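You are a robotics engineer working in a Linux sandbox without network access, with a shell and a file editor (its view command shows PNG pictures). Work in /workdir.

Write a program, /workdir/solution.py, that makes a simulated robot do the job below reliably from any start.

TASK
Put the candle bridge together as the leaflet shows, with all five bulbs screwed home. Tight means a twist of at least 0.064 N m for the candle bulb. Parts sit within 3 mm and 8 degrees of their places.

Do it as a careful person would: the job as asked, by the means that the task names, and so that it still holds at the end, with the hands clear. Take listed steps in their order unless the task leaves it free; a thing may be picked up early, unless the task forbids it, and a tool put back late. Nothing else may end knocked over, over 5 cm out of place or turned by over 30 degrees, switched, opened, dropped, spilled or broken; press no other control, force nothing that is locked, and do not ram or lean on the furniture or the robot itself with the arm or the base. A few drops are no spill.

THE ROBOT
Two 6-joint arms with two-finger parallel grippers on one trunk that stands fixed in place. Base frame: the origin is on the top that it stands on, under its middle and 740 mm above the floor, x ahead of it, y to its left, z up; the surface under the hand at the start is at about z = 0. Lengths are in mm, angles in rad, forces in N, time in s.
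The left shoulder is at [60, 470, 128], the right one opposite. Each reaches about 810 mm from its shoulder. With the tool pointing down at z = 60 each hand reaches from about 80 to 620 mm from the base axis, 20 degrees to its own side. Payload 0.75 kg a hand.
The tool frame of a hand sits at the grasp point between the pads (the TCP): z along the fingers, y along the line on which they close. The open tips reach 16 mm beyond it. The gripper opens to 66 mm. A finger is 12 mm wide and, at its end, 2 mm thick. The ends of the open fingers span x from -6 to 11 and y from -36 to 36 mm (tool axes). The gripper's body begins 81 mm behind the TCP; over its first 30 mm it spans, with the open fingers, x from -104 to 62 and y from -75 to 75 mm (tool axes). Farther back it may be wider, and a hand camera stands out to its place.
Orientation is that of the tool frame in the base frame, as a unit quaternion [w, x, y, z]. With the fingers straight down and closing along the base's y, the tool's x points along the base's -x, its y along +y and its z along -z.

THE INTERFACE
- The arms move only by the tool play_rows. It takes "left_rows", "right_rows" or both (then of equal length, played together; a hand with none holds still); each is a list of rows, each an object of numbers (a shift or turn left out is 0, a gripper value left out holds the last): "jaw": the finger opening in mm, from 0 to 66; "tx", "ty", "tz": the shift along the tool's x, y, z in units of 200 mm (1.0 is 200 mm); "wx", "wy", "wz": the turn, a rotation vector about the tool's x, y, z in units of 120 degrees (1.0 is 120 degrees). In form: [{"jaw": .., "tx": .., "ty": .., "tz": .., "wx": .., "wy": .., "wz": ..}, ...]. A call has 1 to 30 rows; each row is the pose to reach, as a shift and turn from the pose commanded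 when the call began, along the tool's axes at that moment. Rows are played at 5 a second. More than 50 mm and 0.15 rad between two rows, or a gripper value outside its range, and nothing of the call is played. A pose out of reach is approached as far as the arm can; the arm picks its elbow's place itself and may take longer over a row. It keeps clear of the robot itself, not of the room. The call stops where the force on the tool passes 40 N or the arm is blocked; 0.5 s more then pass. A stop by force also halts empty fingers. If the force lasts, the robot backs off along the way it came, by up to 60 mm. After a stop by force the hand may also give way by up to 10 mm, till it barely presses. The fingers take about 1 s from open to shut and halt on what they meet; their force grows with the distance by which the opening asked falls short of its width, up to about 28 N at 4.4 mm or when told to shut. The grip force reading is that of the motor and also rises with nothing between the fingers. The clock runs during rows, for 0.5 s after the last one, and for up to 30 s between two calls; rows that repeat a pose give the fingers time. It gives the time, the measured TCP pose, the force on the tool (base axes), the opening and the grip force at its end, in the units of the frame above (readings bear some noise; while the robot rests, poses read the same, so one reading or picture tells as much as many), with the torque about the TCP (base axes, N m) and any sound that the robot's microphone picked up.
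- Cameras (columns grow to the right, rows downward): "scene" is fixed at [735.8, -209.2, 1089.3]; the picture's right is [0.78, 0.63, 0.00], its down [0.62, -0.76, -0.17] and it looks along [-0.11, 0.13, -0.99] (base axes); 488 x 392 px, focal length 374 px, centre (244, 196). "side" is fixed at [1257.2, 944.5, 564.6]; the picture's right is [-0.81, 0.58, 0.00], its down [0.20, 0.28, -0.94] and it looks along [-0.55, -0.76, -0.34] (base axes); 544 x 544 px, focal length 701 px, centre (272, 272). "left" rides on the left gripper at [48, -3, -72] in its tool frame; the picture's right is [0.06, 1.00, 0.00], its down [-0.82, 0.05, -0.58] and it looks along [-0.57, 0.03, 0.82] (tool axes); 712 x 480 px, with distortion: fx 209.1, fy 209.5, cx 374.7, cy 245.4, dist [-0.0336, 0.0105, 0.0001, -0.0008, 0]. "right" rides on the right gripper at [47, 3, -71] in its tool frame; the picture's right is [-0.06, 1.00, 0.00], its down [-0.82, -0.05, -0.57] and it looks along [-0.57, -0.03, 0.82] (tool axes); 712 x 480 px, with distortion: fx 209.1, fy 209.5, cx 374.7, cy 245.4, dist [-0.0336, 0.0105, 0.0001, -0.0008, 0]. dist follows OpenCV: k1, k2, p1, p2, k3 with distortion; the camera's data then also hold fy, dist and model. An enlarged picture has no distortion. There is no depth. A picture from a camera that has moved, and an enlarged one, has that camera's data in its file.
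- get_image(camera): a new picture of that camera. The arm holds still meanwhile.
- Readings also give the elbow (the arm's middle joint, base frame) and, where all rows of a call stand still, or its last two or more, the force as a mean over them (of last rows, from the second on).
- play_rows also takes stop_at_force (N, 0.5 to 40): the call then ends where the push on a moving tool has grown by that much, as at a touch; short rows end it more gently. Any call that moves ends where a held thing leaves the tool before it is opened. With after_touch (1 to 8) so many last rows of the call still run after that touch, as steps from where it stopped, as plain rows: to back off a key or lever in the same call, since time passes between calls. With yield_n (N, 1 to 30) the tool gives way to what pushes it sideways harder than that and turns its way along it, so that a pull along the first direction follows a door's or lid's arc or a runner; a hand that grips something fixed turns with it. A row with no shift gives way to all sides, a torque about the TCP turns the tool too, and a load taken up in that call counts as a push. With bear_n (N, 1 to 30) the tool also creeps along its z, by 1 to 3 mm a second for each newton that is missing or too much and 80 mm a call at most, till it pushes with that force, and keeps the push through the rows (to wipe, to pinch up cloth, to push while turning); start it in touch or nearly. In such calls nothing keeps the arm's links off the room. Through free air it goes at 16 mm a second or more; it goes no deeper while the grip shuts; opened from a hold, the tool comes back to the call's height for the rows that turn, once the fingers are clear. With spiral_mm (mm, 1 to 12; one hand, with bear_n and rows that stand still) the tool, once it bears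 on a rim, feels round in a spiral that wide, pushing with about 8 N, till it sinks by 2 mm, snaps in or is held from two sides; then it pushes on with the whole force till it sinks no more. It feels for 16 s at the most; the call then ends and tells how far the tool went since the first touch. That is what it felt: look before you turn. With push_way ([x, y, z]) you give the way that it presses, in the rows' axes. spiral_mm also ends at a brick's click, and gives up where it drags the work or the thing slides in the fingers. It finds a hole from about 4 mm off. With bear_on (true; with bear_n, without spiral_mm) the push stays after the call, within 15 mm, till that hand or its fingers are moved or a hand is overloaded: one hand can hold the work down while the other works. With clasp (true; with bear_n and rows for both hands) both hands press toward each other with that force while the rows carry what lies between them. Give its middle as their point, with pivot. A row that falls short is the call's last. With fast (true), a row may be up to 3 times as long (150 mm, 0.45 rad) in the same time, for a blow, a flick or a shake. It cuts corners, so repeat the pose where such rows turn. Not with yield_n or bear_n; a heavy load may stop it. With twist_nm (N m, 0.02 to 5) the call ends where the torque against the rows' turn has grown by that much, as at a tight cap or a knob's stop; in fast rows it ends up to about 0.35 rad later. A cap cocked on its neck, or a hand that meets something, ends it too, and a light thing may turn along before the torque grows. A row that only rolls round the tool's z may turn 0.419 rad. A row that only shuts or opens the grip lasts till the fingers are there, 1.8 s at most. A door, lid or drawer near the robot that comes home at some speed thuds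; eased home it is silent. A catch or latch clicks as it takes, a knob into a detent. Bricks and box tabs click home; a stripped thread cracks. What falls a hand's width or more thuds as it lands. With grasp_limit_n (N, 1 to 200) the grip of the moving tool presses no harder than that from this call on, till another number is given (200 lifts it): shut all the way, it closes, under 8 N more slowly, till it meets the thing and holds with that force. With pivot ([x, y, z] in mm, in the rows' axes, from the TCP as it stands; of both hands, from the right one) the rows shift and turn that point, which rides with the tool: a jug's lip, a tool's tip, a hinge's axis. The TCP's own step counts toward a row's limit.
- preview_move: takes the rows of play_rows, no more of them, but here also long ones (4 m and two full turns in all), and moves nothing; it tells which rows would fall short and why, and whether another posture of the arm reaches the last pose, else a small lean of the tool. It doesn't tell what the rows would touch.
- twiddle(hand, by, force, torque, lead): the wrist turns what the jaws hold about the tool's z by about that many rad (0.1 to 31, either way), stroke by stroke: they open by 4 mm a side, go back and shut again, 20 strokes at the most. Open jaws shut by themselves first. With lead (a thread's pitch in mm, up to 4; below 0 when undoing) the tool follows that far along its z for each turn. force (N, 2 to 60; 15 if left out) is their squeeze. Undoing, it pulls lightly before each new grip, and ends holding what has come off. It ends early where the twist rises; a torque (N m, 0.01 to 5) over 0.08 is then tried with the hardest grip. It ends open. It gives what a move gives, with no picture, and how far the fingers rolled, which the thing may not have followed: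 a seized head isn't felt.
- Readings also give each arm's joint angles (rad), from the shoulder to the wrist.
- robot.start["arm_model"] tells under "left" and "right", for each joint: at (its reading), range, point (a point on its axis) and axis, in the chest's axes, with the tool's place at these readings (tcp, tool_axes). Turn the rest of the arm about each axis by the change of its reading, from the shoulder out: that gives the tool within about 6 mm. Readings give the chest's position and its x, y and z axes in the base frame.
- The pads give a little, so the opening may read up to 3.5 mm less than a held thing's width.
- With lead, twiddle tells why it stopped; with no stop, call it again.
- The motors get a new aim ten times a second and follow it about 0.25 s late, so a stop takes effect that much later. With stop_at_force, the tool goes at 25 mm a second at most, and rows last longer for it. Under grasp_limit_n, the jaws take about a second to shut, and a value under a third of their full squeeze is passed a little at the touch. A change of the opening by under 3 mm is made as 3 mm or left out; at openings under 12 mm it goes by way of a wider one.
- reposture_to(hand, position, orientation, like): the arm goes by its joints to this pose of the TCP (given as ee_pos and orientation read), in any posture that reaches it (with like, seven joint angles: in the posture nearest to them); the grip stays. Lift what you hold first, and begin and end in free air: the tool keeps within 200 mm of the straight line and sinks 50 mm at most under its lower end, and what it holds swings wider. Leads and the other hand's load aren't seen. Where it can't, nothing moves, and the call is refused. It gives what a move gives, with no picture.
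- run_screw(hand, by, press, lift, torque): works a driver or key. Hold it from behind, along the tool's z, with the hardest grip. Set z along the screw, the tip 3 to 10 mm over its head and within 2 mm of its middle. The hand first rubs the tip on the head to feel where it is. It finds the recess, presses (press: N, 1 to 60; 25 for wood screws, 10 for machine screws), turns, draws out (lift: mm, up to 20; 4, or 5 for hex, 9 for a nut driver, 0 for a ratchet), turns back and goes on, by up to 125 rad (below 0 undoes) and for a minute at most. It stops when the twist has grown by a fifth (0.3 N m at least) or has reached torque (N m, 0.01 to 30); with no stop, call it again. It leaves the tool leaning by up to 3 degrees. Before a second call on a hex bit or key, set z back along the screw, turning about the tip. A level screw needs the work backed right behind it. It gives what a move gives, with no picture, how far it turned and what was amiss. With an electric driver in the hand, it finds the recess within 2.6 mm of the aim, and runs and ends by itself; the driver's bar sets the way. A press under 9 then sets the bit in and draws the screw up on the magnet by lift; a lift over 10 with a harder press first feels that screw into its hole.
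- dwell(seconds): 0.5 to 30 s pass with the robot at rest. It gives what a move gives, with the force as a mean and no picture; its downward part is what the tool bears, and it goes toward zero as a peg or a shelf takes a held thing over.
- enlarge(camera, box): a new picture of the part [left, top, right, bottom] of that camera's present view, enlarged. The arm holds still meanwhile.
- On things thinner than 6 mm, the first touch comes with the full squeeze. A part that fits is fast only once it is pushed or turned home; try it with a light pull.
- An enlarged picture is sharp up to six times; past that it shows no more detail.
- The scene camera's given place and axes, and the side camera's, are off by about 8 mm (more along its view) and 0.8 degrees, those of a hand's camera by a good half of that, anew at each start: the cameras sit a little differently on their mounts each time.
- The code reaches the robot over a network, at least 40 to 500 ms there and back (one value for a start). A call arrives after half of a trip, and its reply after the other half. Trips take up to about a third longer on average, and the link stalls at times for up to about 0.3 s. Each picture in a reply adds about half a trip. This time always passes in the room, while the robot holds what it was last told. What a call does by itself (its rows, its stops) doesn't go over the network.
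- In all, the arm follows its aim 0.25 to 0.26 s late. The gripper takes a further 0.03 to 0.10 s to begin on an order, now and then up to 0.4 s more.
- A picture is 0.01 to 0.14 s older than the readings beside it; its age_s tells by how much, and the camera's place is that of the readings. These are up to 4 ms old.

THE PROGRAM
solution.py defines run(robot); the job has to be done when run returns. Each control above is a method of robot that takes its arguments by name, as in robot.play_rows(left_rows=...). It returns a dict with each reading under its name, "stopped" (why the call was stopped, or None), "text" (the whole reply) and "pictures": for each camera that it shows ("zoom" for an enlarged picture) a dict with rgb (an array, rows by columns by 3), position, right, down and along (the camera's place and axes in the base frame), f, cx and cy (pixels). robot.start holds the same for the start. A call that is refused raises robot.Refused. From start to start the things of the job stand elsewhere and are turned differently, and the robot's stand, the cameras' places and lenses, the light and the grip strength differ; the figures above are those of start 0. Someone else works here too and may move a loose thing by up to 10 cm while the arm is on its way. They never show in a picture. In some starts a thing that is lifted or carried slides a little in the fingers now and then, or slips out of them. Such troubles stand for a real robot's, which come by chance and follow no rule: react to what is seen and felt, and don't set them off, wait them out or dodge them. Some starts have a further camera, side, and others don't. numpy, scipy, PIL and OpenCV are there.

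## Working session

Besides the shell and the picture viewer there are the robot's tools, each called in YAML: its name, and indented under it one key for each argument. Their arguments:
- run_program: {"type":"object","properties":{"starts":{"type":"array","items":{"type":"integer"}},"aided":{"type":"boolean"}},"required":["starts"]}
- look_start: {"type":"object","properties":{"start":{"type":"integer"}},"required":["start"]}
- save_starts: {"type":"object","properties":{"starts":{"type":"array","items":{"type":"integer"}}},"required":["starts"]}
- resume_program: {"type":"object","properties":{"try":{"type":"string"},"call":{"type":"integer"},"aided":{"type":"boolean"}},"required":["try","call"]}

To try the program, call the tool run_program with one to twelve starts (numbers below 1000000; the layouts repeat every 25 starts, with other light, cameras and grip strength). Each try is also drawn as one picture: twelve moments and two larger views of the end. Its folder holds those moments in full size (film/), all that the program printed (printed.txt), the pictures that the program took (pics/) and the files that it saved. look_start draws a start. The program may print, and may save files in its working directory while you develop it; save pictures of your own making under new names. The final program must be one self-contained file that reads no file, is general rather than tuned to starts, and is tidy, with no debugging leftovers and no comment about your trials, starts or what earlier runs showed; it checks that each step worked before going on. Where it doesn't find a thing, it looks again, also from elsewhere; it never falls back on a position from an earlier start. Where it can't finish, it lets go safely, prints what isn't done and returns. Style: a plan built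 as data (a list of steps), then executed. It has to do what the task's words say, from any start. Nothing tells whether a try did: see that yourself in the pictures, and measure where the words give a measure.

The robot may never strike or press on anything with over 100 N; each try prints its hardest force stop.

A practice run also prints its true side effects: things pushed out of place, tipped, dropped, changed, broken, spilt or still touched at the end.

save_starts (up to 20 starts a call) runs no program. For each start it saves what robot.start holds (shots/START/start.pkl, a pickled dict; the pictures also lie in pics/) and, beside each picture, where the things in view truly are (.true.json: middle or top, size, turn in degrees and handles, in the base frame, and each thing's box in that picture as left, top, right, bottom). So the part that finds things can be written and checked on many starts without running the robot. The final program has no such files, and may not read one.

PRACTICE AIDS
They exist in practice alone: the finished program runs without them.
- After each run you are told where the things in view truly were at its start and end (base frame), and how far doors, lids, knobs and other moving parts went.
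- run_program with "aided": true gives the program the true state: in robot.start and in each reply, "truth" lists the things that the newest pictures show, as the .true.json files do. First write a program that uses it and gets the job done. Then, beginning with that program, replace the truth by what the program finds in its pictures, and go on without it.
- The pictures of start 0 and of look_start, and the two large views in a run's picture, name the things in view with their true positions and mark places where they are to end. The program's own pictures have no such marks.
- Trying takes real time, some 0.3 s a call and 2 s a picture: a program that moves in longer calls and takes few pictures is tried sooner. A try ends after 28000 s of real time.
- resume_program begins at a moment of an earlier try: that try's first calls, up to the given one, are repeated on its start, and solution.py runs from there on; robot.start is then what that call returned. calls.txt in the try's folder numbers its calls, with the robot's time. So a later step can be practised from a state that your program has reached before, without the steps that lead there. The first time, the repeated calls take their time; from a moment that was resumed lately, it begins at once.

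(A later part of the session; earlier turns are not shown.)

```bash
cd /workdir; cat src/a_geom.py src/b_models.py
```

```text
import itertools
from collections import Counter, namedtuple

import cv2
import numpy as np
from scipy.ndimage import gaussian_filter
from scipy.spatial import ConvexHull
from scipy.spatial.transform import Rotation

cv2.setNumThreads(1)

# Lengths are in mm and angles in rad; a pose is a 4 x 4 matrix.
UP = np.array([0.0, 0.0, 1.0])
DEG = np.pi / 180


# ---------------------------------------------------------------- geometry

def unit(v):
    v = np.asarray(v, float)
    return v / (np.linalg.norm(v, axis=-1, keepdims=True) + 1e-12)


def dist(a, b=0.0):
    return float(np.linalg.norm(np.subtract(a, b)))


def angle_between(a, b):
    return float(np.arccos(np.clip(unit(a) @ unit(b), -1, 1)))


def turn(vector):
    return cv2.Rodrigues(np.asarray(vector, float).reshape(3, 1))[0]


def turn_vector(R):
    return Rotation.from_matrix(R).as_rotvec()


def rot_about(k, angle):
    """Turns about the k-th axis, for one angle or an array of them."""
    i, j = (k + 1) % 3, (k + 2) % 3
    R = np.zeros(np.shape(angle) + (3, 3))
    R[..., k, k], R[..., i, i], R[..., j, j] = 1, np.cos(angle), np.cos(angle)
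    R[..., j, i], R[..., i, j] = np.sin(angle), -np.sin(angle)
    return R


def rot_y(angle):
    return rot_about(1, angle)


def rot_z(angle):
    return rot_about(2, angle)


def pose(R=np.eye(3), p=(0, 0, 0)):
    T = np.zeros(np.broadcast_shapes(np.shape(R)[:-2], np.shape(p)[:-1]) + (4, 4))
    T[..., :3, :3], T[..., :3, 3], T[..., 3, 3] = R, p, 1
    return T


def inverse(T):
    R = np.swapaxes(T[..., :3, :3], -1, -2)
    return pose(R, -(R @ T[..., :3, 3:])[..., 0])


def apply(T, X):
    return np.asarray(X, float) @ T[:3, :3].T + T[:3, 3]


def shifted(T, by):
    return pose(T[..., :3, :3], T[..., :3, 3] + by)


def nudged(T, twist, about=None):
    """T shifted by twist[:3] and turned by twist[3:] about a point (its own origin if none)."""
    about = T[:3, 3] if about is None else about
    R = turn(twist[3:])
    return pose(R @ T[:3, :3], about + R @ (T[:3, 3] - about) + twist[:3])


def twist_between(A, B):
    turned = turn_vector(B[..., :3, :3] @ np.swapaxes(A[..., :3, :3], -1, -2))
    return np.concatenate([B[..., :3, 3] - A[..., :3, 3], turned], -1)


def axis_pose(p, axis, towards=(1.0, 0.0, 1.3)):
    """Poses at p whose z is the axis and whose x points towards a direction as nearly as it can."""
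    z = unit(axis)
    y = unit(np.cross(z, towards) + 1e-9 * np.cross(z, (0.3, 0.9, 0.2)))
    return pose(np.stack([np.cross(y, z), y, z], -1), p)


def turn_onto(a, b):
    """The least rotation vector that takes direction a to direction b."""
    return unit(np.cross(a, b)) * angle_between(a, b)


# ---------------------------------------------------------------- shapes

RED, BRASS, GREEN, WHITE, GLASS, WOOD, DARK, PLAIN = range(8)


class Block:
    """A box between two corners; its bevelled edges may each show SLACK off their places."""

    SLACK = 0.35

    def __init__(self, low, high, paint, foot_edges=True):
        self.low, self.high = np.array(low, float), np.array(high, float)
        self.paint, self.foot_edges = paint, foot_edges
        self.centre, self.half = (self.low + self.high) / 2, (self.high - self.low) / 2
        self.radius = dist(self.half)
        self.corners = self.centre + self.half * np.array(list(itertools.product((-1, 1), repeat=3)))

    def clearance(self, X):
        d = np.abs(X - self.centre) - self.half
        return np.linalg.norm(np.maximum(d, 0), axis=-1) + np.minimum(d.max(-1), 0)

    def hides(self, eye, X):
        ray = X - eye
        ray = np.where(np.abs(ray) < 1e-9, 1e-9, ray)
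        a, b = (self.low + 0.3 - eye) / ray, (self.high - 0.3 - eye) / ray
        enter, leave = np.minimum(a, b).max(1), np.maximum(a, b).min(1)
        return (enter < leave) & (enter < 1) & (leave > 0)

    def outline(self, eye, step):
        """Points on the edges that face the eye: place, tangent, a direction off the body, paint."""
        out = []
        for k in range(3):
            i, j = (k + 1) % 3, (k + 2) % 3
            n = max(2, int(2 * self.half[k] / step))
            along = ((np.arange(n) + 0.5) / n * 2 - 1) * (self.half[k] - 1)
            for si, sj in itertools.product((-1, 1), repeat=2):
                off = np.zeros(3)
                off[i], off[j] = si, sj
                middle = self.centre + off * self.half
                if (off * (eye - middle)).max() <= 0 or (off[2] < 0 and not self.foot_edges):
                    continue
                row = np.zeros((n, 10))
                row[:, :3], row[:, 3 + k], row[:, 6:9], row[:, 9] = middle, 1, off, self.paint
                row[:, k] += along
                out.append(row)
        return np.vstack(out)


class Lathe:
    """A turned body; the profile runs anticlockwise in (radius, height): (r, h, paint to the next, crease)."""

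    CELL, RIM, SLACK = 0.25, 30.0, 0.06

    def __init__(self, profile):
        self.profile = np.array(profile, float)
        rh = self.profile[:, :2]
        self.run = np.roll(rh, -1, 0) - rh
        self.normal = unit(np.c_[self.run[:, 1], -self.run[:, 0]])
        self.r, self.bottom, self.top = rh[:, 0].max(), rh[:, 1].min(), rh[:, 1].max()
        self.centre = np.array([0, 0, (self.bottom + self.top) / 2])
        self.radius = float(np.hypot(self.r, (self.top - self.bottom) / 2))
        ring = np.exp(1j * np.arange(12) * np.pi / 6)
        self.corners = np.array([(r * z.real, r * z.imag, h) for r, h in rh for z in ring])
        grid = np.stack(np.meshgrid(np.arange(0, self.r + self.RIM, self.CELL),
                                    np.arange(self.bottom - self.RIM, self.top + self.RIM, self.CELL),
                                    indexing='ij'), -1)
        gap, inside = np.full(grid.shape[:2], np.inf), np.zeros(grid.shape[:2], bool)
        for a, run in zip(rh, self.run):
            if a[0] == 0 and run[0] == 0:
                continue
            d = grid - a
            t = np.clip(d @ run / (run @ run), 0, 1)
            gap = np.minimum(gap, np.linalg.norm(d - t[..., None] * run, axis=-1))
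            if run[1]:
                spans = (d[..., 1] >= 0) != (d[..., 1] >= run[1])
                inside ^= spans & (d[..., 0] < d[..., 1] * run[0] / run[1])
        self.field = np.where(inside, -gap, gap).astype(np.float32)

    def clearance(self, X):
        i = np.hypot(X[..., 0], X[..., 1]) / self.CELL + 0.5
        j = (X[..., 2] - self.bottom + self.RIM) / self.CELL + 0.5
        rows, cols = self.field.shape
        return self.field[np.minimum(i, rows - 1).astype(int), np.clip(j, 0, cols - 1).astype(int)]

    def hides(self, eye, X):
        length = np.linalg.norm(X - eye, axis=1)
        ray = (X - eye) / length[:, None]
        nearest = ray @ (self.centre - eye)
        chord = self.radius ** 2 - dist(self.centre, eye) ** 2 + nearest ** 2
        hidden = np.zeros(len(X), bool)
        k = np.nonzero(chord > 0)[0]
        if len(k):
            half = np.sqrt(chord[k])
            start, end = nearest[k] - half, np.minimum(nearest[k] + half, length[k] - 0.5)
            t = start[:, None] + (end - start)[:, None] * np.linspace(0, 1, 40)
            depth = self.clearance(eye + ray[k, None] * t[..., None]).min(1)
            hidden[k] = (depth < -0.3) & (end > start) & (end > 0)
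        return hidden

    def outline(self, eye, step):
        """Points on the silhouette and the creases: place, tangent, a direction off the body, paint."""
        reach, bearing = np.hypot(eye[0], eye[1]) + 1e-9, np.arctan2(eye[1], eye[0])
        out = []
        for k, (r, h, paint, crease) in enumerate(self.profile):
            (dr, dh), (nr, nh) = self.run[k], self.normal[k]
            grazing = (nr * r - nh * (eye[2] - h)) / (nr * reach) if nr > 0.05 else 2
            if abs(grazing) < 1:
                n = max(1, int(np.hypot(dr, dh) / step))
                t = (np.arange(n) + 0.5) / n
                for a in bearing + np.arccos(grazing) * np.array([-1, 1]):
                    c, s = np.cos(a), np.sin(a)
                    rest = np.tile([dr * c, dr * s, dh, nr * c, nr * s, nh, paint], (n, 1))
                    out.append(np.c_[(r + dr * t) * c, (r + dr * t) * s, h + dh * t, rest])
            if r:
                n = max(12, int(2 * np.pi * r / step))
                a = bearing + (np.arange(n) + 0.5) * 2 * np.pi / n
                c, s, one = np.cos(a), np.sin(a), np.ones(n)
                before, after = (m[0] * (reach * np.cos(a - bearing) - r) + m[1] * (eye[2] - h) > 0
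                                 for m in (self.normal[k - 1], self.normal[k]))
                mr, mh = self.normal[k - 1] + self.normal[k]
                paints = np.where(after, paint, self.profile[k - 1, 2])
                ring = np.c_[r * c, r * s, h * one, -s, c, 0 * one, mr * c, mr * s, mh * one, paints]
                out.append(ring[before | after if crease else before != after])
        out = np.vstack(out)
        return out[~self.hides(eye, out[:, :3])]

    def skin(self, step):
        """Points spread evenly over the surface: place, normal, paint."""
        out = []
        for (r, h, paint, _), (dr, dh), (nr, nh) in zip(self.profile, self.run, self.normal):
            n = max(1, round(np.hypot(dr, dh) / step))
            for t in (np.arange(n) + 0.5) / n if r or dr else ():
                m = max(3, round(2 * np.pi * (r + dr * t) * np.hypot(dr, dh) / n / step ** 2))
                a = (np.arange(m) + len(out) * 0.382) * 2 * np.pi / m
                c, s, one = np.cos(a), np.sin(a), np.ones(m)
                out.append(np.c_[(r + dr * t) * c, (r + dr * t) * s, (h + dh * t) * one, nr * c, nr * s, nh * one,
                                 paint * one])
        return np.vstack(out)


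class Bore:
    """The mouth of a hole in a level face."""

    SLACK = 0.15

    def __init__(self, r):
        self.r = self.radius = r
        self.centre = np.zeros(3)

    def clearance(self, X):
        return np.full(X.shape[:-1], np.inf)

    def hides(self, eye, X):
        return np.zeros(len(X), bool)

    def outline(self, eye, step):
        n = max(14, int(2 * np.pi * self.r / step))
        a = np.arange(n) * 2 * np.pi / n
        c, s, zero = np.cos(a), np.sin(a), np.zeros(n)
        return np.c_[self.r * c, self.r * s, zero, -s, c, zero, c, s, zero, zero + DARK]


class Hull:
    """The convex hull of some points."""

    def __init__(self, points):
        self.corners = np.array(points, float)
        self.planes = np.unique(ConvexHull(self.corners).equations.round(4), axis=0)
        self.centre = (self.corners.min(0) + self.corners.max(0)) / 2
        self.radius = np.linalg.norm(self.corners - self.centre, axis=1).max()

    def clearance(self, X):
        return (X @ self.planes[:, :3].T + self.planes[:, 3]).max(-1)

    def hides(self, eye, X):
        start, rate = self.planes[:, :3] @ eye + self.planes[:, 3], (X - eye) @ self.planes[:, :3].T
        t = -start / np.where(np.abs(rate) < 1e-9, 1e-9, rate)
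        enter, leave = np.where(rate < 0, t, 0).max(1), np.where(rate >= 0, t, 1).min(1)
        return np.maximum(enter, 0) < np.minimum(leave, 1)


def placed(solids, T):
    """Solids are (shape, pose) pairs."""
    return [(shape, T @ own) for shape, own in solids]


def clearance(solids, X):
    gap = np.full(X.shape[:-1], np.inf)
    for shape, T in solids:
        gap = np.minimum(gap, shape.clearance(apply(inverse(T), X)))
    return gap


def hidden(solids, eye, X):
    out = np.zeros(len(X), bool)
    if not len(X):
        return out
    rays = unit(X - eye)
    for shape, T in solids:
        centre = apply(T, shape.centre) - eye
        k = np.nonzero(~out & (centre @ centre - (rays @ centre) ** 2 < shape.radius ** 2))[0]
        if len(k):
            back = inverse(T)
            out[k] = shape.hides(apply(back, eye), apply(back, X[k]))
    return out



# ---------------------------------------------------------------- the things of the job

BASE_TOP = 20.8
STEP_TOPS = (44.3, 68.3, 92.3, 68.3, 44.3)
POST_HEIGHT = 64.5
POST_FEET = [np.array([-20.0, 82.5 * (k - 2), z]) for k, z in enumerate(STEP_TOPS)]
TREE_HOLES = [np.array([31.0, y, BASE_TOP]) for y in (-125.0, -42.0, 42.0, 125.0)]

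POST = Lathe([(0, 0, BRASS, 0), (7.45, 0, BRASS, 1), (7.45, 61.3, BRASS, 0), (6.5, POST_HEIGHT, BRASS, 1),
              (5.45, POST_HEIGHT, DARK, 1), (5.45, 53, DARK, 0), (0, 53, DARK, 0)])
BRIDGE = ([(Block((-50, -220.1, 6.0), (50, 220.1, BASE_TOP), RED), pose())]
          + [(Block((-43.6, -half, low), (3.6, half, top), RED), pose())
             for half, low, top in ((199.7, BASE_TOP, 44.1), (116.9, 44.1, 68.1), (34.4, 68.1, 92.1))]
          + [(POST, pose(p=p)) for p in POST_FEET]
          + [(Bore(4.2), pose(p=p)) for p in TREE_HOLES])

# The rack with pegs for the sleeves, the stand with holes for trees and bulbs, and the leaflet on its prop.
RACK_TOP, STAND_TOP = 12.0, 20.0
RACK_PEGS = [np.array([64.0 * k, -40.0, RACK_TOP]) for k in range(-2, 3)]
STAND_HOLES = {'tree': [np.array([64.0 * k - 96, -35.0, STAND_TOP]) for k in range(4)],
               'bulb': [np.array([64.0 * k, 35.0, STAND_TOP]) for k in range(-2, 3)]}
PEG = Lathe([(0, 0, WOOD, 0), (6, 0, WOOD, 0), (6, 14.5, WOOD, 1), (0, 14.5, WOOD, 0)])
LEANING = pose(rot_y(-30 * DEG))
FIXTURES = {
    'bridge': BRIDGE,
    'rack': [(Block((-159.8, -79.7, 0), (159.8, 79.7, RACK_TOP), WOOD, False), pose())] + [(PEG, pose(p=p)) for p in RACK_PEGS],
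    'stand': ([(Block((-160, -70, 0), (160, 70, STAND_TOP), PLAIN, False), pose())]
              + [(Bore(r), pose(p=p)) for kind, r in (('tree', 4.4), ('bulb', 5.2)) for p in STAND_HOLES[kind]]),
    'leaflet': [(Block((-2, -211, 0), (0, 211, 304), PLAIN), LEANING)],
}
LEAFLET_SPACE = Hull([(x, y, z) for x, z in ((8, -5), (-148, 270), (-160, 270), (-205, -5)) for y in (-219, 219)])
BEYOND_TABLE = Block((-8, -2000, -10), (2000, 2000, 1), PLAIN)

SHAPES = {
    'tree': Lathe([(0, 0, WOOD, 0), (2.6, 0, WOOD, 1), (4, 1.6, WOOD, 0), (4, 12, GREEN, 1), (9, 12, GREEN, 1),
                   (9, 26.2, GREEN, 1), (5.2, 29.1, GREEN, 0), (7.7, 29.1, GREEN, 1), (2.9, 37.2, GREEN, 0),
                   (5.4, 37.2, GREEN, 1), (0.6, 47.2, GREEN, 0), (0, 47.2, GREEN, 0)]),
    'cup': Lathe([(8.1, 0.7, BRASS, 1), (18, 0.7, BRASS, 1), (18, 10.9, BRASS, 1), (16.4, 10.9, BRASS, 1),
                  (16.4, 2.4, BRASS, 1), (8.1, 2.4, BRASS, 1)]),
    'sleeve': Lathe([(8.9, 0, WHITE, 1), (10.95, 0, WHITE, 1), (10.95, 60, WHITE, 1), (8.9, 60, DARK, 1)]),
    'bulb': Lathe([(0, 0, PLAIN, 0), (2.6, 0, PLAIN, 0), (4.55, 2, PLAIN, 0), (4.55, 10.3, PLAIN, 0),
                   (8.95, 10.3, WHITE, 1), (8.95, 22.3, GLASS, 1), (9.2, 27, GLASS, 0), (8.45, 33, GLASS, 0),
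                   (6.85, 40, GLASS, 0), (4.6, 47, GLASS, 0), (1, 55.6, GLASS, 0), (0, 56.1, GLASS, 0)]),
}

# A finger from its tip back, in the tool frame: z, least x, most x, and its two faces as y beyond half the opening.
FINGER = np.array([(16, -0.7, 9.7, 0, 1.5), (-30, -19.5, 23, 5, 23.5), (-50, -27, 28.5, 7.2, 27),
                   (-76, -20, 20, 8, 28)])


def finger_hull(grown):
    return Hull([(x, y, z + grown) for z, left, right, inner, outer in FINGER
                 for x in (left - grown, right + grown) for y in (inner - grown, outer + grown)])


def mirrored(hull):
    return Hull(hull.corners * (1, -1, 1))


FINGER_SCREENS = (mirrored(finger_hull(1.8)), finger_hull(1.8))


def fingers(tool, opening, hulls=FINGER_SCREENS):
    return [(hull, tool @ pose(p=(0, sign * opening / 2, 0))) for hull, sign in zip(hulls, (-1, 1))]
```

```bash
cd /workdir; cat src/i_job.py src/j_run.py
```

```text
# ---------------------------------------------------------------- the skills

PITCH = 1.8
NEAR = 35.0
# Views of the bridge from which an arm learns its errors: a place in the bridge's frame, then tilt, roll and swing.
LESSONS = (((-20, 150, 230), 10, 0, 0), ((0, 110, 230), 25, 70, 0), ((-10, 60, 240), 35, 150, 0),
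           ((10, 180, 200), 20, -80, -50), ((-40, 120, 220), 35, -20, 45), ((0, 100, 220), 15, -150, 0),
           ((-20, 200, 170), 45, 0, -20))
FAR_CORNERS = ((330, 0), (620, 0), (380, -540), (620, -540), (380, 540), (620, 540))
SEARCH_PLACES = ((480, 250), (360, 150), (610, 130), (360, 340), (540, 370), (680, 280), (450, 520), (640, 500),
                 (360, 20), (580, 10), (220, 330))
# Where to try next when a part does not go in: along the camera's bearing, and across it.
PROBES = ((0, 0), (0, 0), (1.2, 0), (-1.2, 0), (0, 1.0), (0, -1.0))


def reaching(arm, p, tilt=0, roll=0, swing=0):
    bearing = np.arctan2(p[1] - arm.shoulder[1], p[0] - arm.shoulder[0])
    return pose(tool_axes(bearing + swing * arm.outward * DEG, tilt * DEG, roll * DEG), p)


def parking(arm):
    return reaching(arm, (260, 660 * arm.outward, 290))


def apart(A, B):
    """How far apart two level poses put the ends of a long fixture."""
    return max(dist(apply(A, end)[:2], apply(B, end)[:2]) for end in ((0, 200, 0), (0, -200, 0)))


class Job:
    """Looking, carrying and screwing, with what is known so far."""

    def __init__(self, robot):
        self.robot, self.arms = robot, [Arm(robot, side) for side in ('left', 'right')]
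        self.world = self.scene_pose = None
        self.parked, self.stale, self.shaken = set(), True, False

    # ------------------------------------------------------------ moving

    def go(self, arm, T, without=()):
        """Bring a hand to a pose along a clear way, with the other one parked."""
        for other in self.arms:
            if other is not arm:
                self.park(other)
        self.travel(arm, T, without)

    def travel(self, arm, T, without=()):
        legs = route(Room(self.world, without), arm, T)
        if not legs:
            raise Mishap(f'no clear way for the {arm.side} arm')
        self.parked.discard(arm)
        arm.play(np.vstack([paced(leg, step) for leg, step in zip(legs, (22, 32, 18)) if len(leg) > 1]))

    def park(self, arm):
        if arm not in self.parked:
            if self.world:
                self.travel(arm, parking(arm))
            else:
                arm.follow(arm.joints_for(parking(arm))[None])
            self.parked.add(arm)

    def hover(self, arm, tool):
        self.go(arm, clear_above(Room(self.world), arm, shifted(tool, -65 * tool[:3, 2]), 3))

    def recover(self):
        """After a mishap: notice what has left a hand, and let go of anything that is not being carried."""
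        for arm in self.arms:
            if arm.held and arm.grip(0, arm.held.squeeze) < arm.held.width - 6:
                arm.held, self.stale = None, True
            if not arm.held and arm.jaw == 0:
                arm.grip(arm.opening + 10)
        self.shaken = False

    def withdraw(self):
        """Lay down what a hand holds, and take both hands away."""
        for arm in self.arms:
            if arm.held:
                arm.held.seat = arm.held.spot = None
                self.put(arm)
            self.park(arm)

    # ------------------------------------------------------------ looking

    def survey(self):
        """Find the fixtures and the loose parts with the scene camera."""
        for arm in self.arms:
            self.park(arm)
        view = scene_mosaic(self.robot, self.scene_pose)
        fixtures = find_fixtures(view, self.world is None)
        if not fixtures:
            raise Mishap('the bridge is not in sight')
        if self.world:
            moved = {name: T for name, T in fixtures.items() if apart(T, self.world.fixtures[name]) > 5}
            self.world.adopt(moved)
            for arm in self.arms if 'bridge' in moved else ():
                arm.calibrated = False
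        else:
            self.world, self.scene_pose = World(fixtures), view.T
        for name in ('rack', 'stand'):
            self.world.update(view, fixtures[name][:3, 3] - (40, 0, 0), 250, phantoms=self.world.phantoms)
        for x, y in FAR_CORNERS:
            around = np.array([x, y, 0.0])
            if self.world.short_of() or any(dist(part.centre, around) < 150 for part in self.world.loose()):
                self.world.update(view, around, 170, phantoms=self.world.phantoms)
        self.stale = False

    def search(self, kind):
        """Look about with the hands' cameras until a loose part of a kind is found."""
        for arm in self.arms if kind in STAND_HOLES else self.arms[::-1]:
            for x, y in SEARCH_PLACES:
                at = np.array([x, y * arm.outward, 10.0])
                if self.look_from_afar(arm, at):
                    self.world.update(arm.look(1.6, at), at, 120, self.in_the_way(arm))
                if self.world.loose(kind):
                    return
        self.world.phantoms.clear()

    def look_from_afar(self, arm, at, aside=0.0):
        arm.spread_fingers()
        T = viewpoint(Room(self.world), arm, at, self.world.solids('bridge', 'leaflet'), aside)
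        if T is not None:
            self.go(arm, T)
        return T is not None

    @staticmethod
    def in_the_way(arm):
        held = [(arm.held.part.shape, arm.tool @ arm.held.grip)] if arm.held else []
        return fingers(arm.tool, arm.opening) + held

    def fit_bridge(self, arm, view, about, spread):
        """The bridge's pose as one picture shows it."""
        T = self.world.fixtures['bridge']
        screens = self.in_the_way(arm) + self.world.solids('leaflet')
        parts = [part.solid for part in self.world.parts if clearance(self.world.solids('bridge')[:1], part.centre) < 160]
        for search in (True, False):
            change = T @ inverse(self.world.fixtures['bridge'])
            fit = fit_edges(view, placed(BRIDGE, T), about, spread, screens + placed(parts, change), search)
            T = fit.moved(T)
        return T, fit

    def calibrate(self, arm):
        """Learn what is amiss in an arm's readings from views of the bridge."""
        arm.forget()
        arm.spread_fingers()
        bridge = self.world.fixtures['bridge']
        for place, tilt, roll, swing in LESSONS:
            T = reaching(arm, apply(bridge, np.multiply(place, (1, arm.outward, 1))), tilt, roll, swing)
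            self.go(arm, shifted(clear_above(Room(self.world), arm, shifted(T, -15 * UP)), 15 * UP))
            view = arm.look(1.6)
            if not arm.sightings:
                known = self.world.solids(*FIXTURES) + self.in_the_way(arm)
                view.balance = arm.balance = grey_balance(view, known)
            seen, fit = self.fit_bridge(arm, view, view.eye.copy(), arm.camera_spread() * 1.5 + spread_of(0.5, 0.002))
            if fit.found > 0.5 and fit.count > 250:
                arm.learn(bridge @ inverse(seen) @ view.T, fit.cov)
        arm.calibrated = len(arm.sightings) >= 5
        if not arm.calibrated:
            self.stale = True
            raise Mishap(f'the {arm.side} camera did not find the bridge')

    def find_bridge(self, arm, view, at):
        """The bridge's pose about a point of it, if it is seen; what is known of it follows if it has moved."""
        for shift, angle in ((1.5, 0.006), (8.0, 0.03)):
            T, fit = self.fit_bridge(arm, view, at, spread_of((shift, shift, 1.0), (0.004, 0.004, angle)))
            if fit.found > 0.45 and fit.least > 0.25:
                if fit.count > 250 and apart(T, self.world.fixtures['bridge']) > 1.5:
                    self.world.adopt({'bridge': level_pose(T)})
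                return T
        return None

    def need_bridge(self, arm, view, at):
        T = self.find_bridge(arm, view, at)
        if T is None:
            self.stale, arm.calibrated = True, False
            raise Mishap('the bridge is not where it was')
        return T

    def fit_part(self, view, shape, T, spread, screens):
        centre = apply(T, shape.centre)
        fit = fit_edges(view.around(centre, shape.radius + 12, 0.15), [(shape, T)], centre, spread, screens, blur=1.2)
        return fit.moved(T), fit

    def pinpoint(self, arm, view, part):
        """Fit a loose part to its edges; says whether they are there."""
        others = [other.solid for other in self.world.parts if other is not part and dist(other.centre, part.centre) < 90]
        screens = self.in_the_way(arm) + others + self.world.solids('bridge', 'rack', 'stand')
        spread = spread_of((1.5, 1.5, 1.2), 0.04) if part.exact else spread_of((2.5, 2.5, 2.0), 0.09)
        T, fit = self.fit_part(view, part.shape, part.T, spread, screens)
        part.exact = fit.found > 0.42
        if part.exact:
            part.T = T
        return part.exact

    def check_grip(self, arm, view, screens=()):
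        """See how the part lies in the hand."""
        carry, R = arm.held, np.kron(np.eye(2), arm.tool[:3, :3])
        for scale in (1.0, 3.0):
            spread = R @ spread_of((1.5 * scale, 0.7, 1.5 * scale), (0.03, 0.08 * scale, 0.03))
            T, fit = self.fit_part(view, carry.part.shape, arm.tool @ carry.grip, spread,
                                   fingers(arm.tool, arm.opening) + list(screens))
            if fit.found > 0.42:
                carry.grip = inverse(arm.tool) @ T
                return True
        return False

    def check_seats(self, arm, view, parts):
        """Compare parts on the bridge with their places; one that is seen to sit badly counts as loose again."""
        bridge = self.find_bridge(arm, view, parts[0].centre)
        for part in parts if bridge is not None else ():
            others = [other.solid for other in self.world.parts if other is not part and dist(other.centre, part.centre) < 130]
            change = bridge @ inverse(self.world.fixtures['bridge'])
            due, screens = change @ part.T, self.in_the_way(arm) + others + placed(BRIDGE, bridge)
            T, fit = self.fit_part(view, part.shape, due, spread_of((0.8, 0.8, 1.2), 0.025), screens)
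            if fit.count >= 25:
                part.checked = fit.found > 0.4 and dist(T[:3, 3], due[:3, 3]) < 2.8 and angle_between(T[:3, 2], UP) < 7 * DEG
                part.doubts = 0 if part.checked else part.doubts + 1
            if not part.seated and fit.found > 0.4:
                part.T, part.exact = inverse(change) @ T, True

    def inspect(self, kind):
        """Look at every seated part of a kind that has not been seen in its place."""
        for aside, part in itertools.product((0.0, 1.6, -1.6, 3.1), self.world.seated(kind)):
            at = part.centre + (0.6 * part.shape.r + 5) * directions(np.pi / 2, np.pi + aside)
            arm = self.arms[int(part.centre[1] < 0)]
            if not part.checked and self.look_from_afar(arm, at, aside):
                unchecked = [other for other in self.world.seated(kind) if other is not part and not other.checked]
                self.check_seats(arm, arm.look(1.8, part.centre), [part] + unchecked)
        for part in self.world.seated(kind):
            if not part.checked and part.doubts >= 2:
                self.world.drop(part)
                self.stale = True
            part.checked = True

    # ------------------------------------------------------------ carrying

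    def follow_part(self, carry, part):
        """Move a planned grip along with a part that was seen anew; says whether it still serves."""
        planned, T = carry.tool @ carry.grip, part.T
        if part.kind == 'sleeve' and T[:3, 2] @ planned[:3, 2] < 0:
            T = T @ pose(rot_y(np.pi), (0, 0, part.shape.top))
        if dist(T[:3, 3], planned[:3, 3]) > 12 or angle_between(T[:3, 2], planned[:3, 2]) > 10 * DEG:
            return False
        tools = np.array([nudged(carried_along(carry.tool, planned, T), np.r_[0, 0, 0, T[:3, 2] * a], T[:3, 3])
                          for a in np.array([0, 2, -2, 4, -4, 8, -8]) * DEG])
        cost, jaws = judge(Room(self.world, [part]), carry.arm, tools, carry.width, 12.0)
        k = np.argmin(cost + 0.01 * np.arange(len(tools)))
        carry.part, carry.tool, carry.jaw = part, tools[k], jaws[k]
        return cost[k] < np.inf

    def find_again(self, arm, part):
        """The part that a hovering hand sees where one was thought to be."""
        view, was = arm.look(2, part.centre), part.centre
        if part.spot:
            self.find_bridge(arm, view, was)
        if (part.exact or part.spot) and self.pinpoint(arm, view, part):
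            return part
        if part.spot:
            self.world.drop(part)
        self.world.update(view, was, 70, self.in_the_way(arm))
        found = min(self.world.loose(part.kind), key=lambda other: dist(other.centre, was), default=None)
        if not found or dist(found.centre, was) > 25:
            self.world.phantoms.append(part)
            self.stale = True
            raise Mishap(f'a {part.kind} is not where it was')
        self.pinpoint(arm, view, found)
        return found

    def take(self, carry):
        """Look at a part from afar and from near, grip it and lift it; leaves it be if it lies otherwise than planned."""
        arm = carry.arm
        arm.spread_fingers()
        self.hover(arm, carry.tool)
        part = self.find_again(arm, carry.part)
        part.failures += 0.3
        if not self.follow_part(carry, part):
            return
        arm.jaw = float(carry.jaw)
        self.go(arm, arm.tool_at(column(arm, carry.tool)[4]))
        if not (self.pinpoint(arm, arm.look(3, part.centre), part) and self.follow_part(carry, part)):
            part.failures += 0.7
            return
        arm.jaw, start, goal = float(carry.jaw), raised(carry.tool, 22), apply(carry.tool, PAD)
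        part.failures, part.exact = part.failures + 2, False
        arm.slide(start, 8)
        if arm.ease(PAD, goal, unit(goal - apply(start, PAD)), 5, 8, 1.2) > 3.5:
            raise Mishap(f'the fingers do not get round a {part.kind}')
        arm.relax()
        opening = arm.grip(0, carry.squeeze)
        if not -5 < opening - carry.width < 1.5:
            raise Mishap(f'the grip on a {part.kind} reads {opening} mm')
        carry.grip, arm.held = inverse(arm.tool) @ carry.tool @ carry.grip, carry
        self.world.drop(part)
        arm.follow(column(arm, arm.tool)[1:4], 9)
        self.check_grip(arm, arm.look(2.5, apply(arm.tool @ carry.grip, part.shape.centre)))

    def put(self, arm):
        """Bring the held part to its spot, or to the best one that its true grip allows."""
        carry = arm.held
        carry.failures += 1
        if carry.failures > 3:
            carry.seat = carry.spot = None
        planner = Planner(self.world, self.arms, carry.part.kind, carry.seat)
        spot, tool, jaw = planner.leave(carry) or self.any_rest(arm)
        if not spot.fixture:
            self.set_down(arm, spot, tool, jaw)
        elif self.insert(arm, spot, tool, jaw, planner.room):
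            part = self.let_go(arm, jaw, spot.pose(self.world, spot.at_rest))
            part.spot, part.seated = spot, spot is carry.seat
            arm.follow(column(arm, arm.tool)[1:6], 14)
            self.check_seats(arm, arm.look(1.8, part.centre), [part])

    def any_rest(self, arm):
        """A pose in which the hand can let go of its part just over the table, however the part lies in it."""
        room, carry = Room(self.world), arm.held
        spot = min(table_spots(self.world, room, carry.part.kind, True), key=lambda spot: dist(spot.mouth, arm.shoulder))
        tool = reaching(arm, spot.mouth * (1, 1, 0))
        tool[2, 3] = max(18, 1 - apply(tool @ carry.grip, carry.part.shape.corners)[:, 2].min())
        T = tool @ carry.grip
        return Spot(carry.part.kind, None, T[:3, 3], axis=T[:3, 2]), tool, min(carry.width + 20, WIDE_OPEN)

    def let_go(self, arm, jaw, T):
        arm.relax()
        part, arm.held = Part(arm.held.part.kind, T), None
        self.world.parts.append(part)
        arm.grip(jaw)
        return part

    def set_down(self, arm, spot, tool, jaw):
        """Lower the held part onto the table and let go."""
        carry, T = arm.held, spot.pose(self.world, 0)
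        self.go(arm, shifted(tool, 25 * UP))
        self.check_grip(arm, arm.look(2.5, apply(arm.tool @ carry.grip, carry.part.shape.centre)))
        tool = carried_along(tool, tool @ carry.grip, T)
        tool[2, 3] += max(0, 2 - Room.points(arm, arm.joints_for(tool)[None], jaw)[0, :, 2].min())
        arm.slide(shifted(tool, 10 * UP), 6)
        arm.ease(PAD, apply(tool, PAD) - 1.5 * UP, -UP, 3, 0, 3)
        self.let_go(arm, jaw, T)
        arm.follow(column(arm, arm.tool)[1:4], 9)

    def insert(self, arm, spot, tool, jaw, room):
        """Line the held part up over a hole or post, feel it in and lower it; gives up if its grip no longer serves."""
        carry, kind = arm.held, spot.kind
        mouth = spot.pose(self.world, 0)[:3, 3]

        def look():
            view = arm.look(1.8, (mouth + apply(arm.tool, PAD)) / 2)
            if not self.check_grip(arm, view, self.world.solids('bridge')):
                raise Mishap(f'the {kind} is not seen in the hand')
            return view

        def at_depth(depth):
            return carried_along(tool, tool @ carry.grip, pose(p=mouth - depth * UP))

        def depth_now():
            return mouth[2] - (arm.tool @ carry.grip)[2, 3]

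        def deepest():
            depths = np.linspace(spot.let_go, spot.at_rest + (1 if kind in STAND_HOLES else -4), 10)
            way = arm.joints_for(np.array([at_depth(depth) for depth in depths]))
            roomy = (room.cost(arm, way, jaw) < 0.5) & within_limits(way)
            return depths[max(np.argmin(np.r_[roomy, False]) - 1, 0)]

        self.hover(arm, at_depth(-ABOVE))
        mouth = apply(self.need_bridge(arm, look(), mouth), spot.mouth)
        self.go(arm, at_depth(-ABOVE - 2))
        for probe in PROBES:
            mouth = apply(self.need_bridge(arm, look(), mouth), spot.mouth)
            mouth += rot_z(np.arctan2(*(mouth - arm.camera[:3, 3])[1::-1])) @ (*probe, 0)
            if judge(room, arm, at_depth(min(spot.let_go, 7))[None], carry.width - 4, 10.0)[0][0] == np.inf:
                return False
            arm.slide(at_depth(-9), 4)
            arm.ease(carry.grip[:3, 3], mouth - 5 * UP, -UP, 2, 5)
            look()
            if depth_now() > 2.2:
                height, depth = apply(inverse(carry.grip), PAD)[2], deepest()
                if kind != 'bulb':
                    arm.ease(apply(carry.grip, height * UP), mouth + (height - depth) * UP, -UP, 2 + depth / 8, 0, 1.5)
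                if depth_now() > spot.enough:
                    return True
            arm.slide(shifted(arm.tool, (depth_now() + 8) * UP), 8)
            arm.slide(at_depth(-ABOVE - 10), 8)
            arm.slide(at_depth(-ABOVE - 2), 8)
        raise Mishap(f'the {kind} does not go in')

    def plan_carry(self, seat):
        """The next carry towards filling a seat: of a part for it, or of one that is in the way."""
        world, parts = self.world, self.world.loose(seat.kind)
        carry = Planner(world, self.arms, seat.kind, seat).first_carry(parts) if world.is_free(seat) else None
        if carry:
            carry.seat = seat
            return carry
        marks = [part.centre for part in parts] + [seat.pose(world, 0)[:3, 3]]
        gaps = {other: min(dist(other.centre, mark) or np.inf for mark in marks) for other in world.loose()}
        for other in sorted(gaps, key=gaps.get)[:4]:
            if not carry and gaps[other] < 120 and Planner(world, self.arms, seat.kind, seat, [other]).first_carry(parts):
                carry = Planner(world, self.arms, other.kind).first_carry([other])
        return carry

    def fill(self, seat):
        """One move towards filling a seat."""
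        for arm in self.arms:
            if arm.held:
                return self.put(arm)
        if not self.world.loose(seat.kind):
            self.survey()
        if not self.world.loose(seat.kind):
            self.search(seat.kind)
        carry = self.plan_carry(seat)
        if not carry:
            for part in self.world.loose(seat.kind):
                self.look_closer(part)
            raise Mishap(f'no {seat.kind} can be taken')
        return self.take(carry)

    def look_closer(self, part):
        arm, was = self.arms[int(part.centre[1] < 0)], part.centre
        part.failures += 1
        if self.look_from_afar(arm, was + 8 * UP, part.failures * 1.3):
            view = arm.look(2, was)
            for found in self.world.update(view, was, 70, self.in_the_way(arm)):
                self.pinpoint(arm, view, found)

    # ------------------------------------------------------------ screwing

    def bulb_depth(self, arm, bulb):
        """The mouth of a bulb's socket, and how deep the bulb is in it."""
        view = arm.look(1.8, bulb.T[:3, 3])
        bridge = self.need_bridge(arm, view, bulb.T[:3, 3])
        mouth = apply(bridge, bulb.spot.mouth)
        T = bridge @ inverse(self.world.fixtures['bridge']) @ bulb.T
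        T, fit = self.fit_part(view, bulb.shape, T, spread_of((0.3, 0.3, 1.5), 0.02),
                               self.in_the_way(arm) + placed(BRIDGE, bridge))
        if fit.found < 0.35:
            self.world.drop(bulb)
            self.stale = True
            raise Mishap('a bulb is not in its socket')
        depth = mouth[2] - T[2, 3]
        bulb.T = bulb.spot.pose(self.world, depth)
        return mouth, depth

    def screw(self, seat):
        """Turn a bulb clockwise, stroke by stroke, until it has stopped sinking and the pads have slipped round it."""
        bulb = self.world.in_seat(seat)
        stroke = longest_stroke(Room(self.world, [bulb]), self.arms, seat.pose(self.world, BULB_HOME))
        if not stroke:
            raise Mishap('no hand can turn the bulb')
        arm, grip, start, arc = stroke
        start += np.arctan2(self.world.fixtures['bridge'][1, 0], self.world.fixtures['bridge'][0, 0])

        def tools(turns, depths):
            return pose(rot_z(start - turns), mouth - np.multiply.outer(depths, UP)) @ inverse(grip)

        mouth, arm.jaw = seat.pose(self.world, 0)[:3, 3], SCREW_JAW
        self.go(arm, raised(tools(0.0, 0.0), NEAR))
        mouth, depth = self.bulb_depth(arm, bulb)
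        turned, history = 0.0, []
        while turned < 45:
            arm.settle(tools(0.0, depth), (1.5, 1.5, 2), PAD, 2)
            mouth, depth = self.bulb_depth(arm, bulb)
            earlier = [(turned - then, depth - was) for then, was in history if turned - then > 2.8]
            if earlier and depth > BULB_HOME - 1.2 and earlier[-1][1] < 0.35 * earlier[-1][0] * PITCH / (2 * np.pi):
                bulb.tight = bulb.checked = True
                break
            history.append((turned, depth))
            turns = np.linspace(0, min(arc, max(BULB_HOME - depth, 0) * 2 * np.pi / PITCH + 2.9), 40)
            arm.settle(tools(0.0, depth), (0.7, 0.7, 1.2), grip[:3, 3], 4)
            if abs(arm.grip(0, SCREW_SQUEEZE) - 16.5) > 3:
                raise Mishap('the fingers missed the bulb')
            depths = np.minimum(depth + turns * PITCH / (2 * np.pi), max(depth, BULB_HOME))
            arm.play(paced(arm.joints_for(tools(turns, depths + 0.7))), touching=True)
            turned += turns[-1]
            arm.grip(SCREW_JAW)
            depth = depths[-1]
            arm.play(paced(arm.joints_for(tools(turns[::-1], np.full(len(turns), depth)))))
        arm.follow(column(arm, arm.tool)[1:6], 14)
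        if not bulb.tight:
            raise Mishap('the bulb does not go home')

    # ------------------------------------------------------------ what is done

    def is_steady(self):
        return not self.shaken

    def is_surveyed(self):
        return not self.stale

    @staticmethod
    def is_calibrated(arm):
        return arm.calibrated

    def is_filled(self, seat):
        return bool(self.world and self.world.in_seat(seat))

    def is_tight(self, seat):
        return self.is_filled(seat) and self.world.in_seat(seat).tight

    def is_inspected(self, kind):
        return all(self.is_filled(seat) and self.world.in_seat(seat).checked for seat in SEATS[kind])

    def is_withdrawn(self):
        return all(arm in self.parked and not arm.held for arm in self.arms)


# ---------------------------------------------------------------- the plan

# The leaflet's order of the kinds; within a kind, the places that are hardest to reach come first.
ORDER = {'tree': (1, 2, 0, 3), 'cup': (4, 3, 2, 1, 0), 'sleeve': (4, 3, 2, 1, 0), 'bulb': (0, 1, 2, 3, 4)}
Step = namedtuple('Step', 'words action is_done subject tries')


def make_plan(job):
    plan = [Step('get over a mishap', job.recover, job.is_steady, (), 100),
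            Step('find the bridge and the parts', job.survey, job.is_surveyed, (), 20)]
    plan += [Step(f'line the {arm.side} arm up with the bridge', job.calibrate, job.is_calibrated, (arm,), 6)
             for arm in job.arms]
    for kind, places in ORDER.items():
        for place in places:
            seat = SEATS[kind][place]
            plan.append(Step(f'put a {kind} in place {place + 1}', job.fill, job.is_filled, (seat,), 30))
            if kind == 'bulb':
                plan.append(Step(f'screw bulb {place + 1} home', job.screw, job.is_tight, (seat,), 6))
        plan.append(Step(f'check the {kind}s', job.inspect, job.is_inspected, (kind,), 6))
    return plan + [Step('take the hands away', job.withdraw, job.is_withdrawn, (), 5)]


def unfinished(plan):
    return [step for step in plan if not step.is_done(*step.subject)]


def execute(job, plan):
    """Work on the first step that is not done, until all are done or one has had all its tries."""
    tried = Counter()
    while (left := unfinished(plan)) and tried[left[0]] < left[0].tries:
        step = left[0]
        tried[step] += 1
        try:
            step.action(*step.subject)
        except (Mishap, job.robot.Refused) as mishap:
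            print(f'Trouble while trying to {step.words}: {mishap}')
            job.shaken = True


def run(robot):
    job = Job(robot)
    plan = make_plan(job)
    execute(job, plan)
    execute(job, [plan[0], plan[-1]])
    for step in unfinished(plan):
        print('Not done:', step.words)
```

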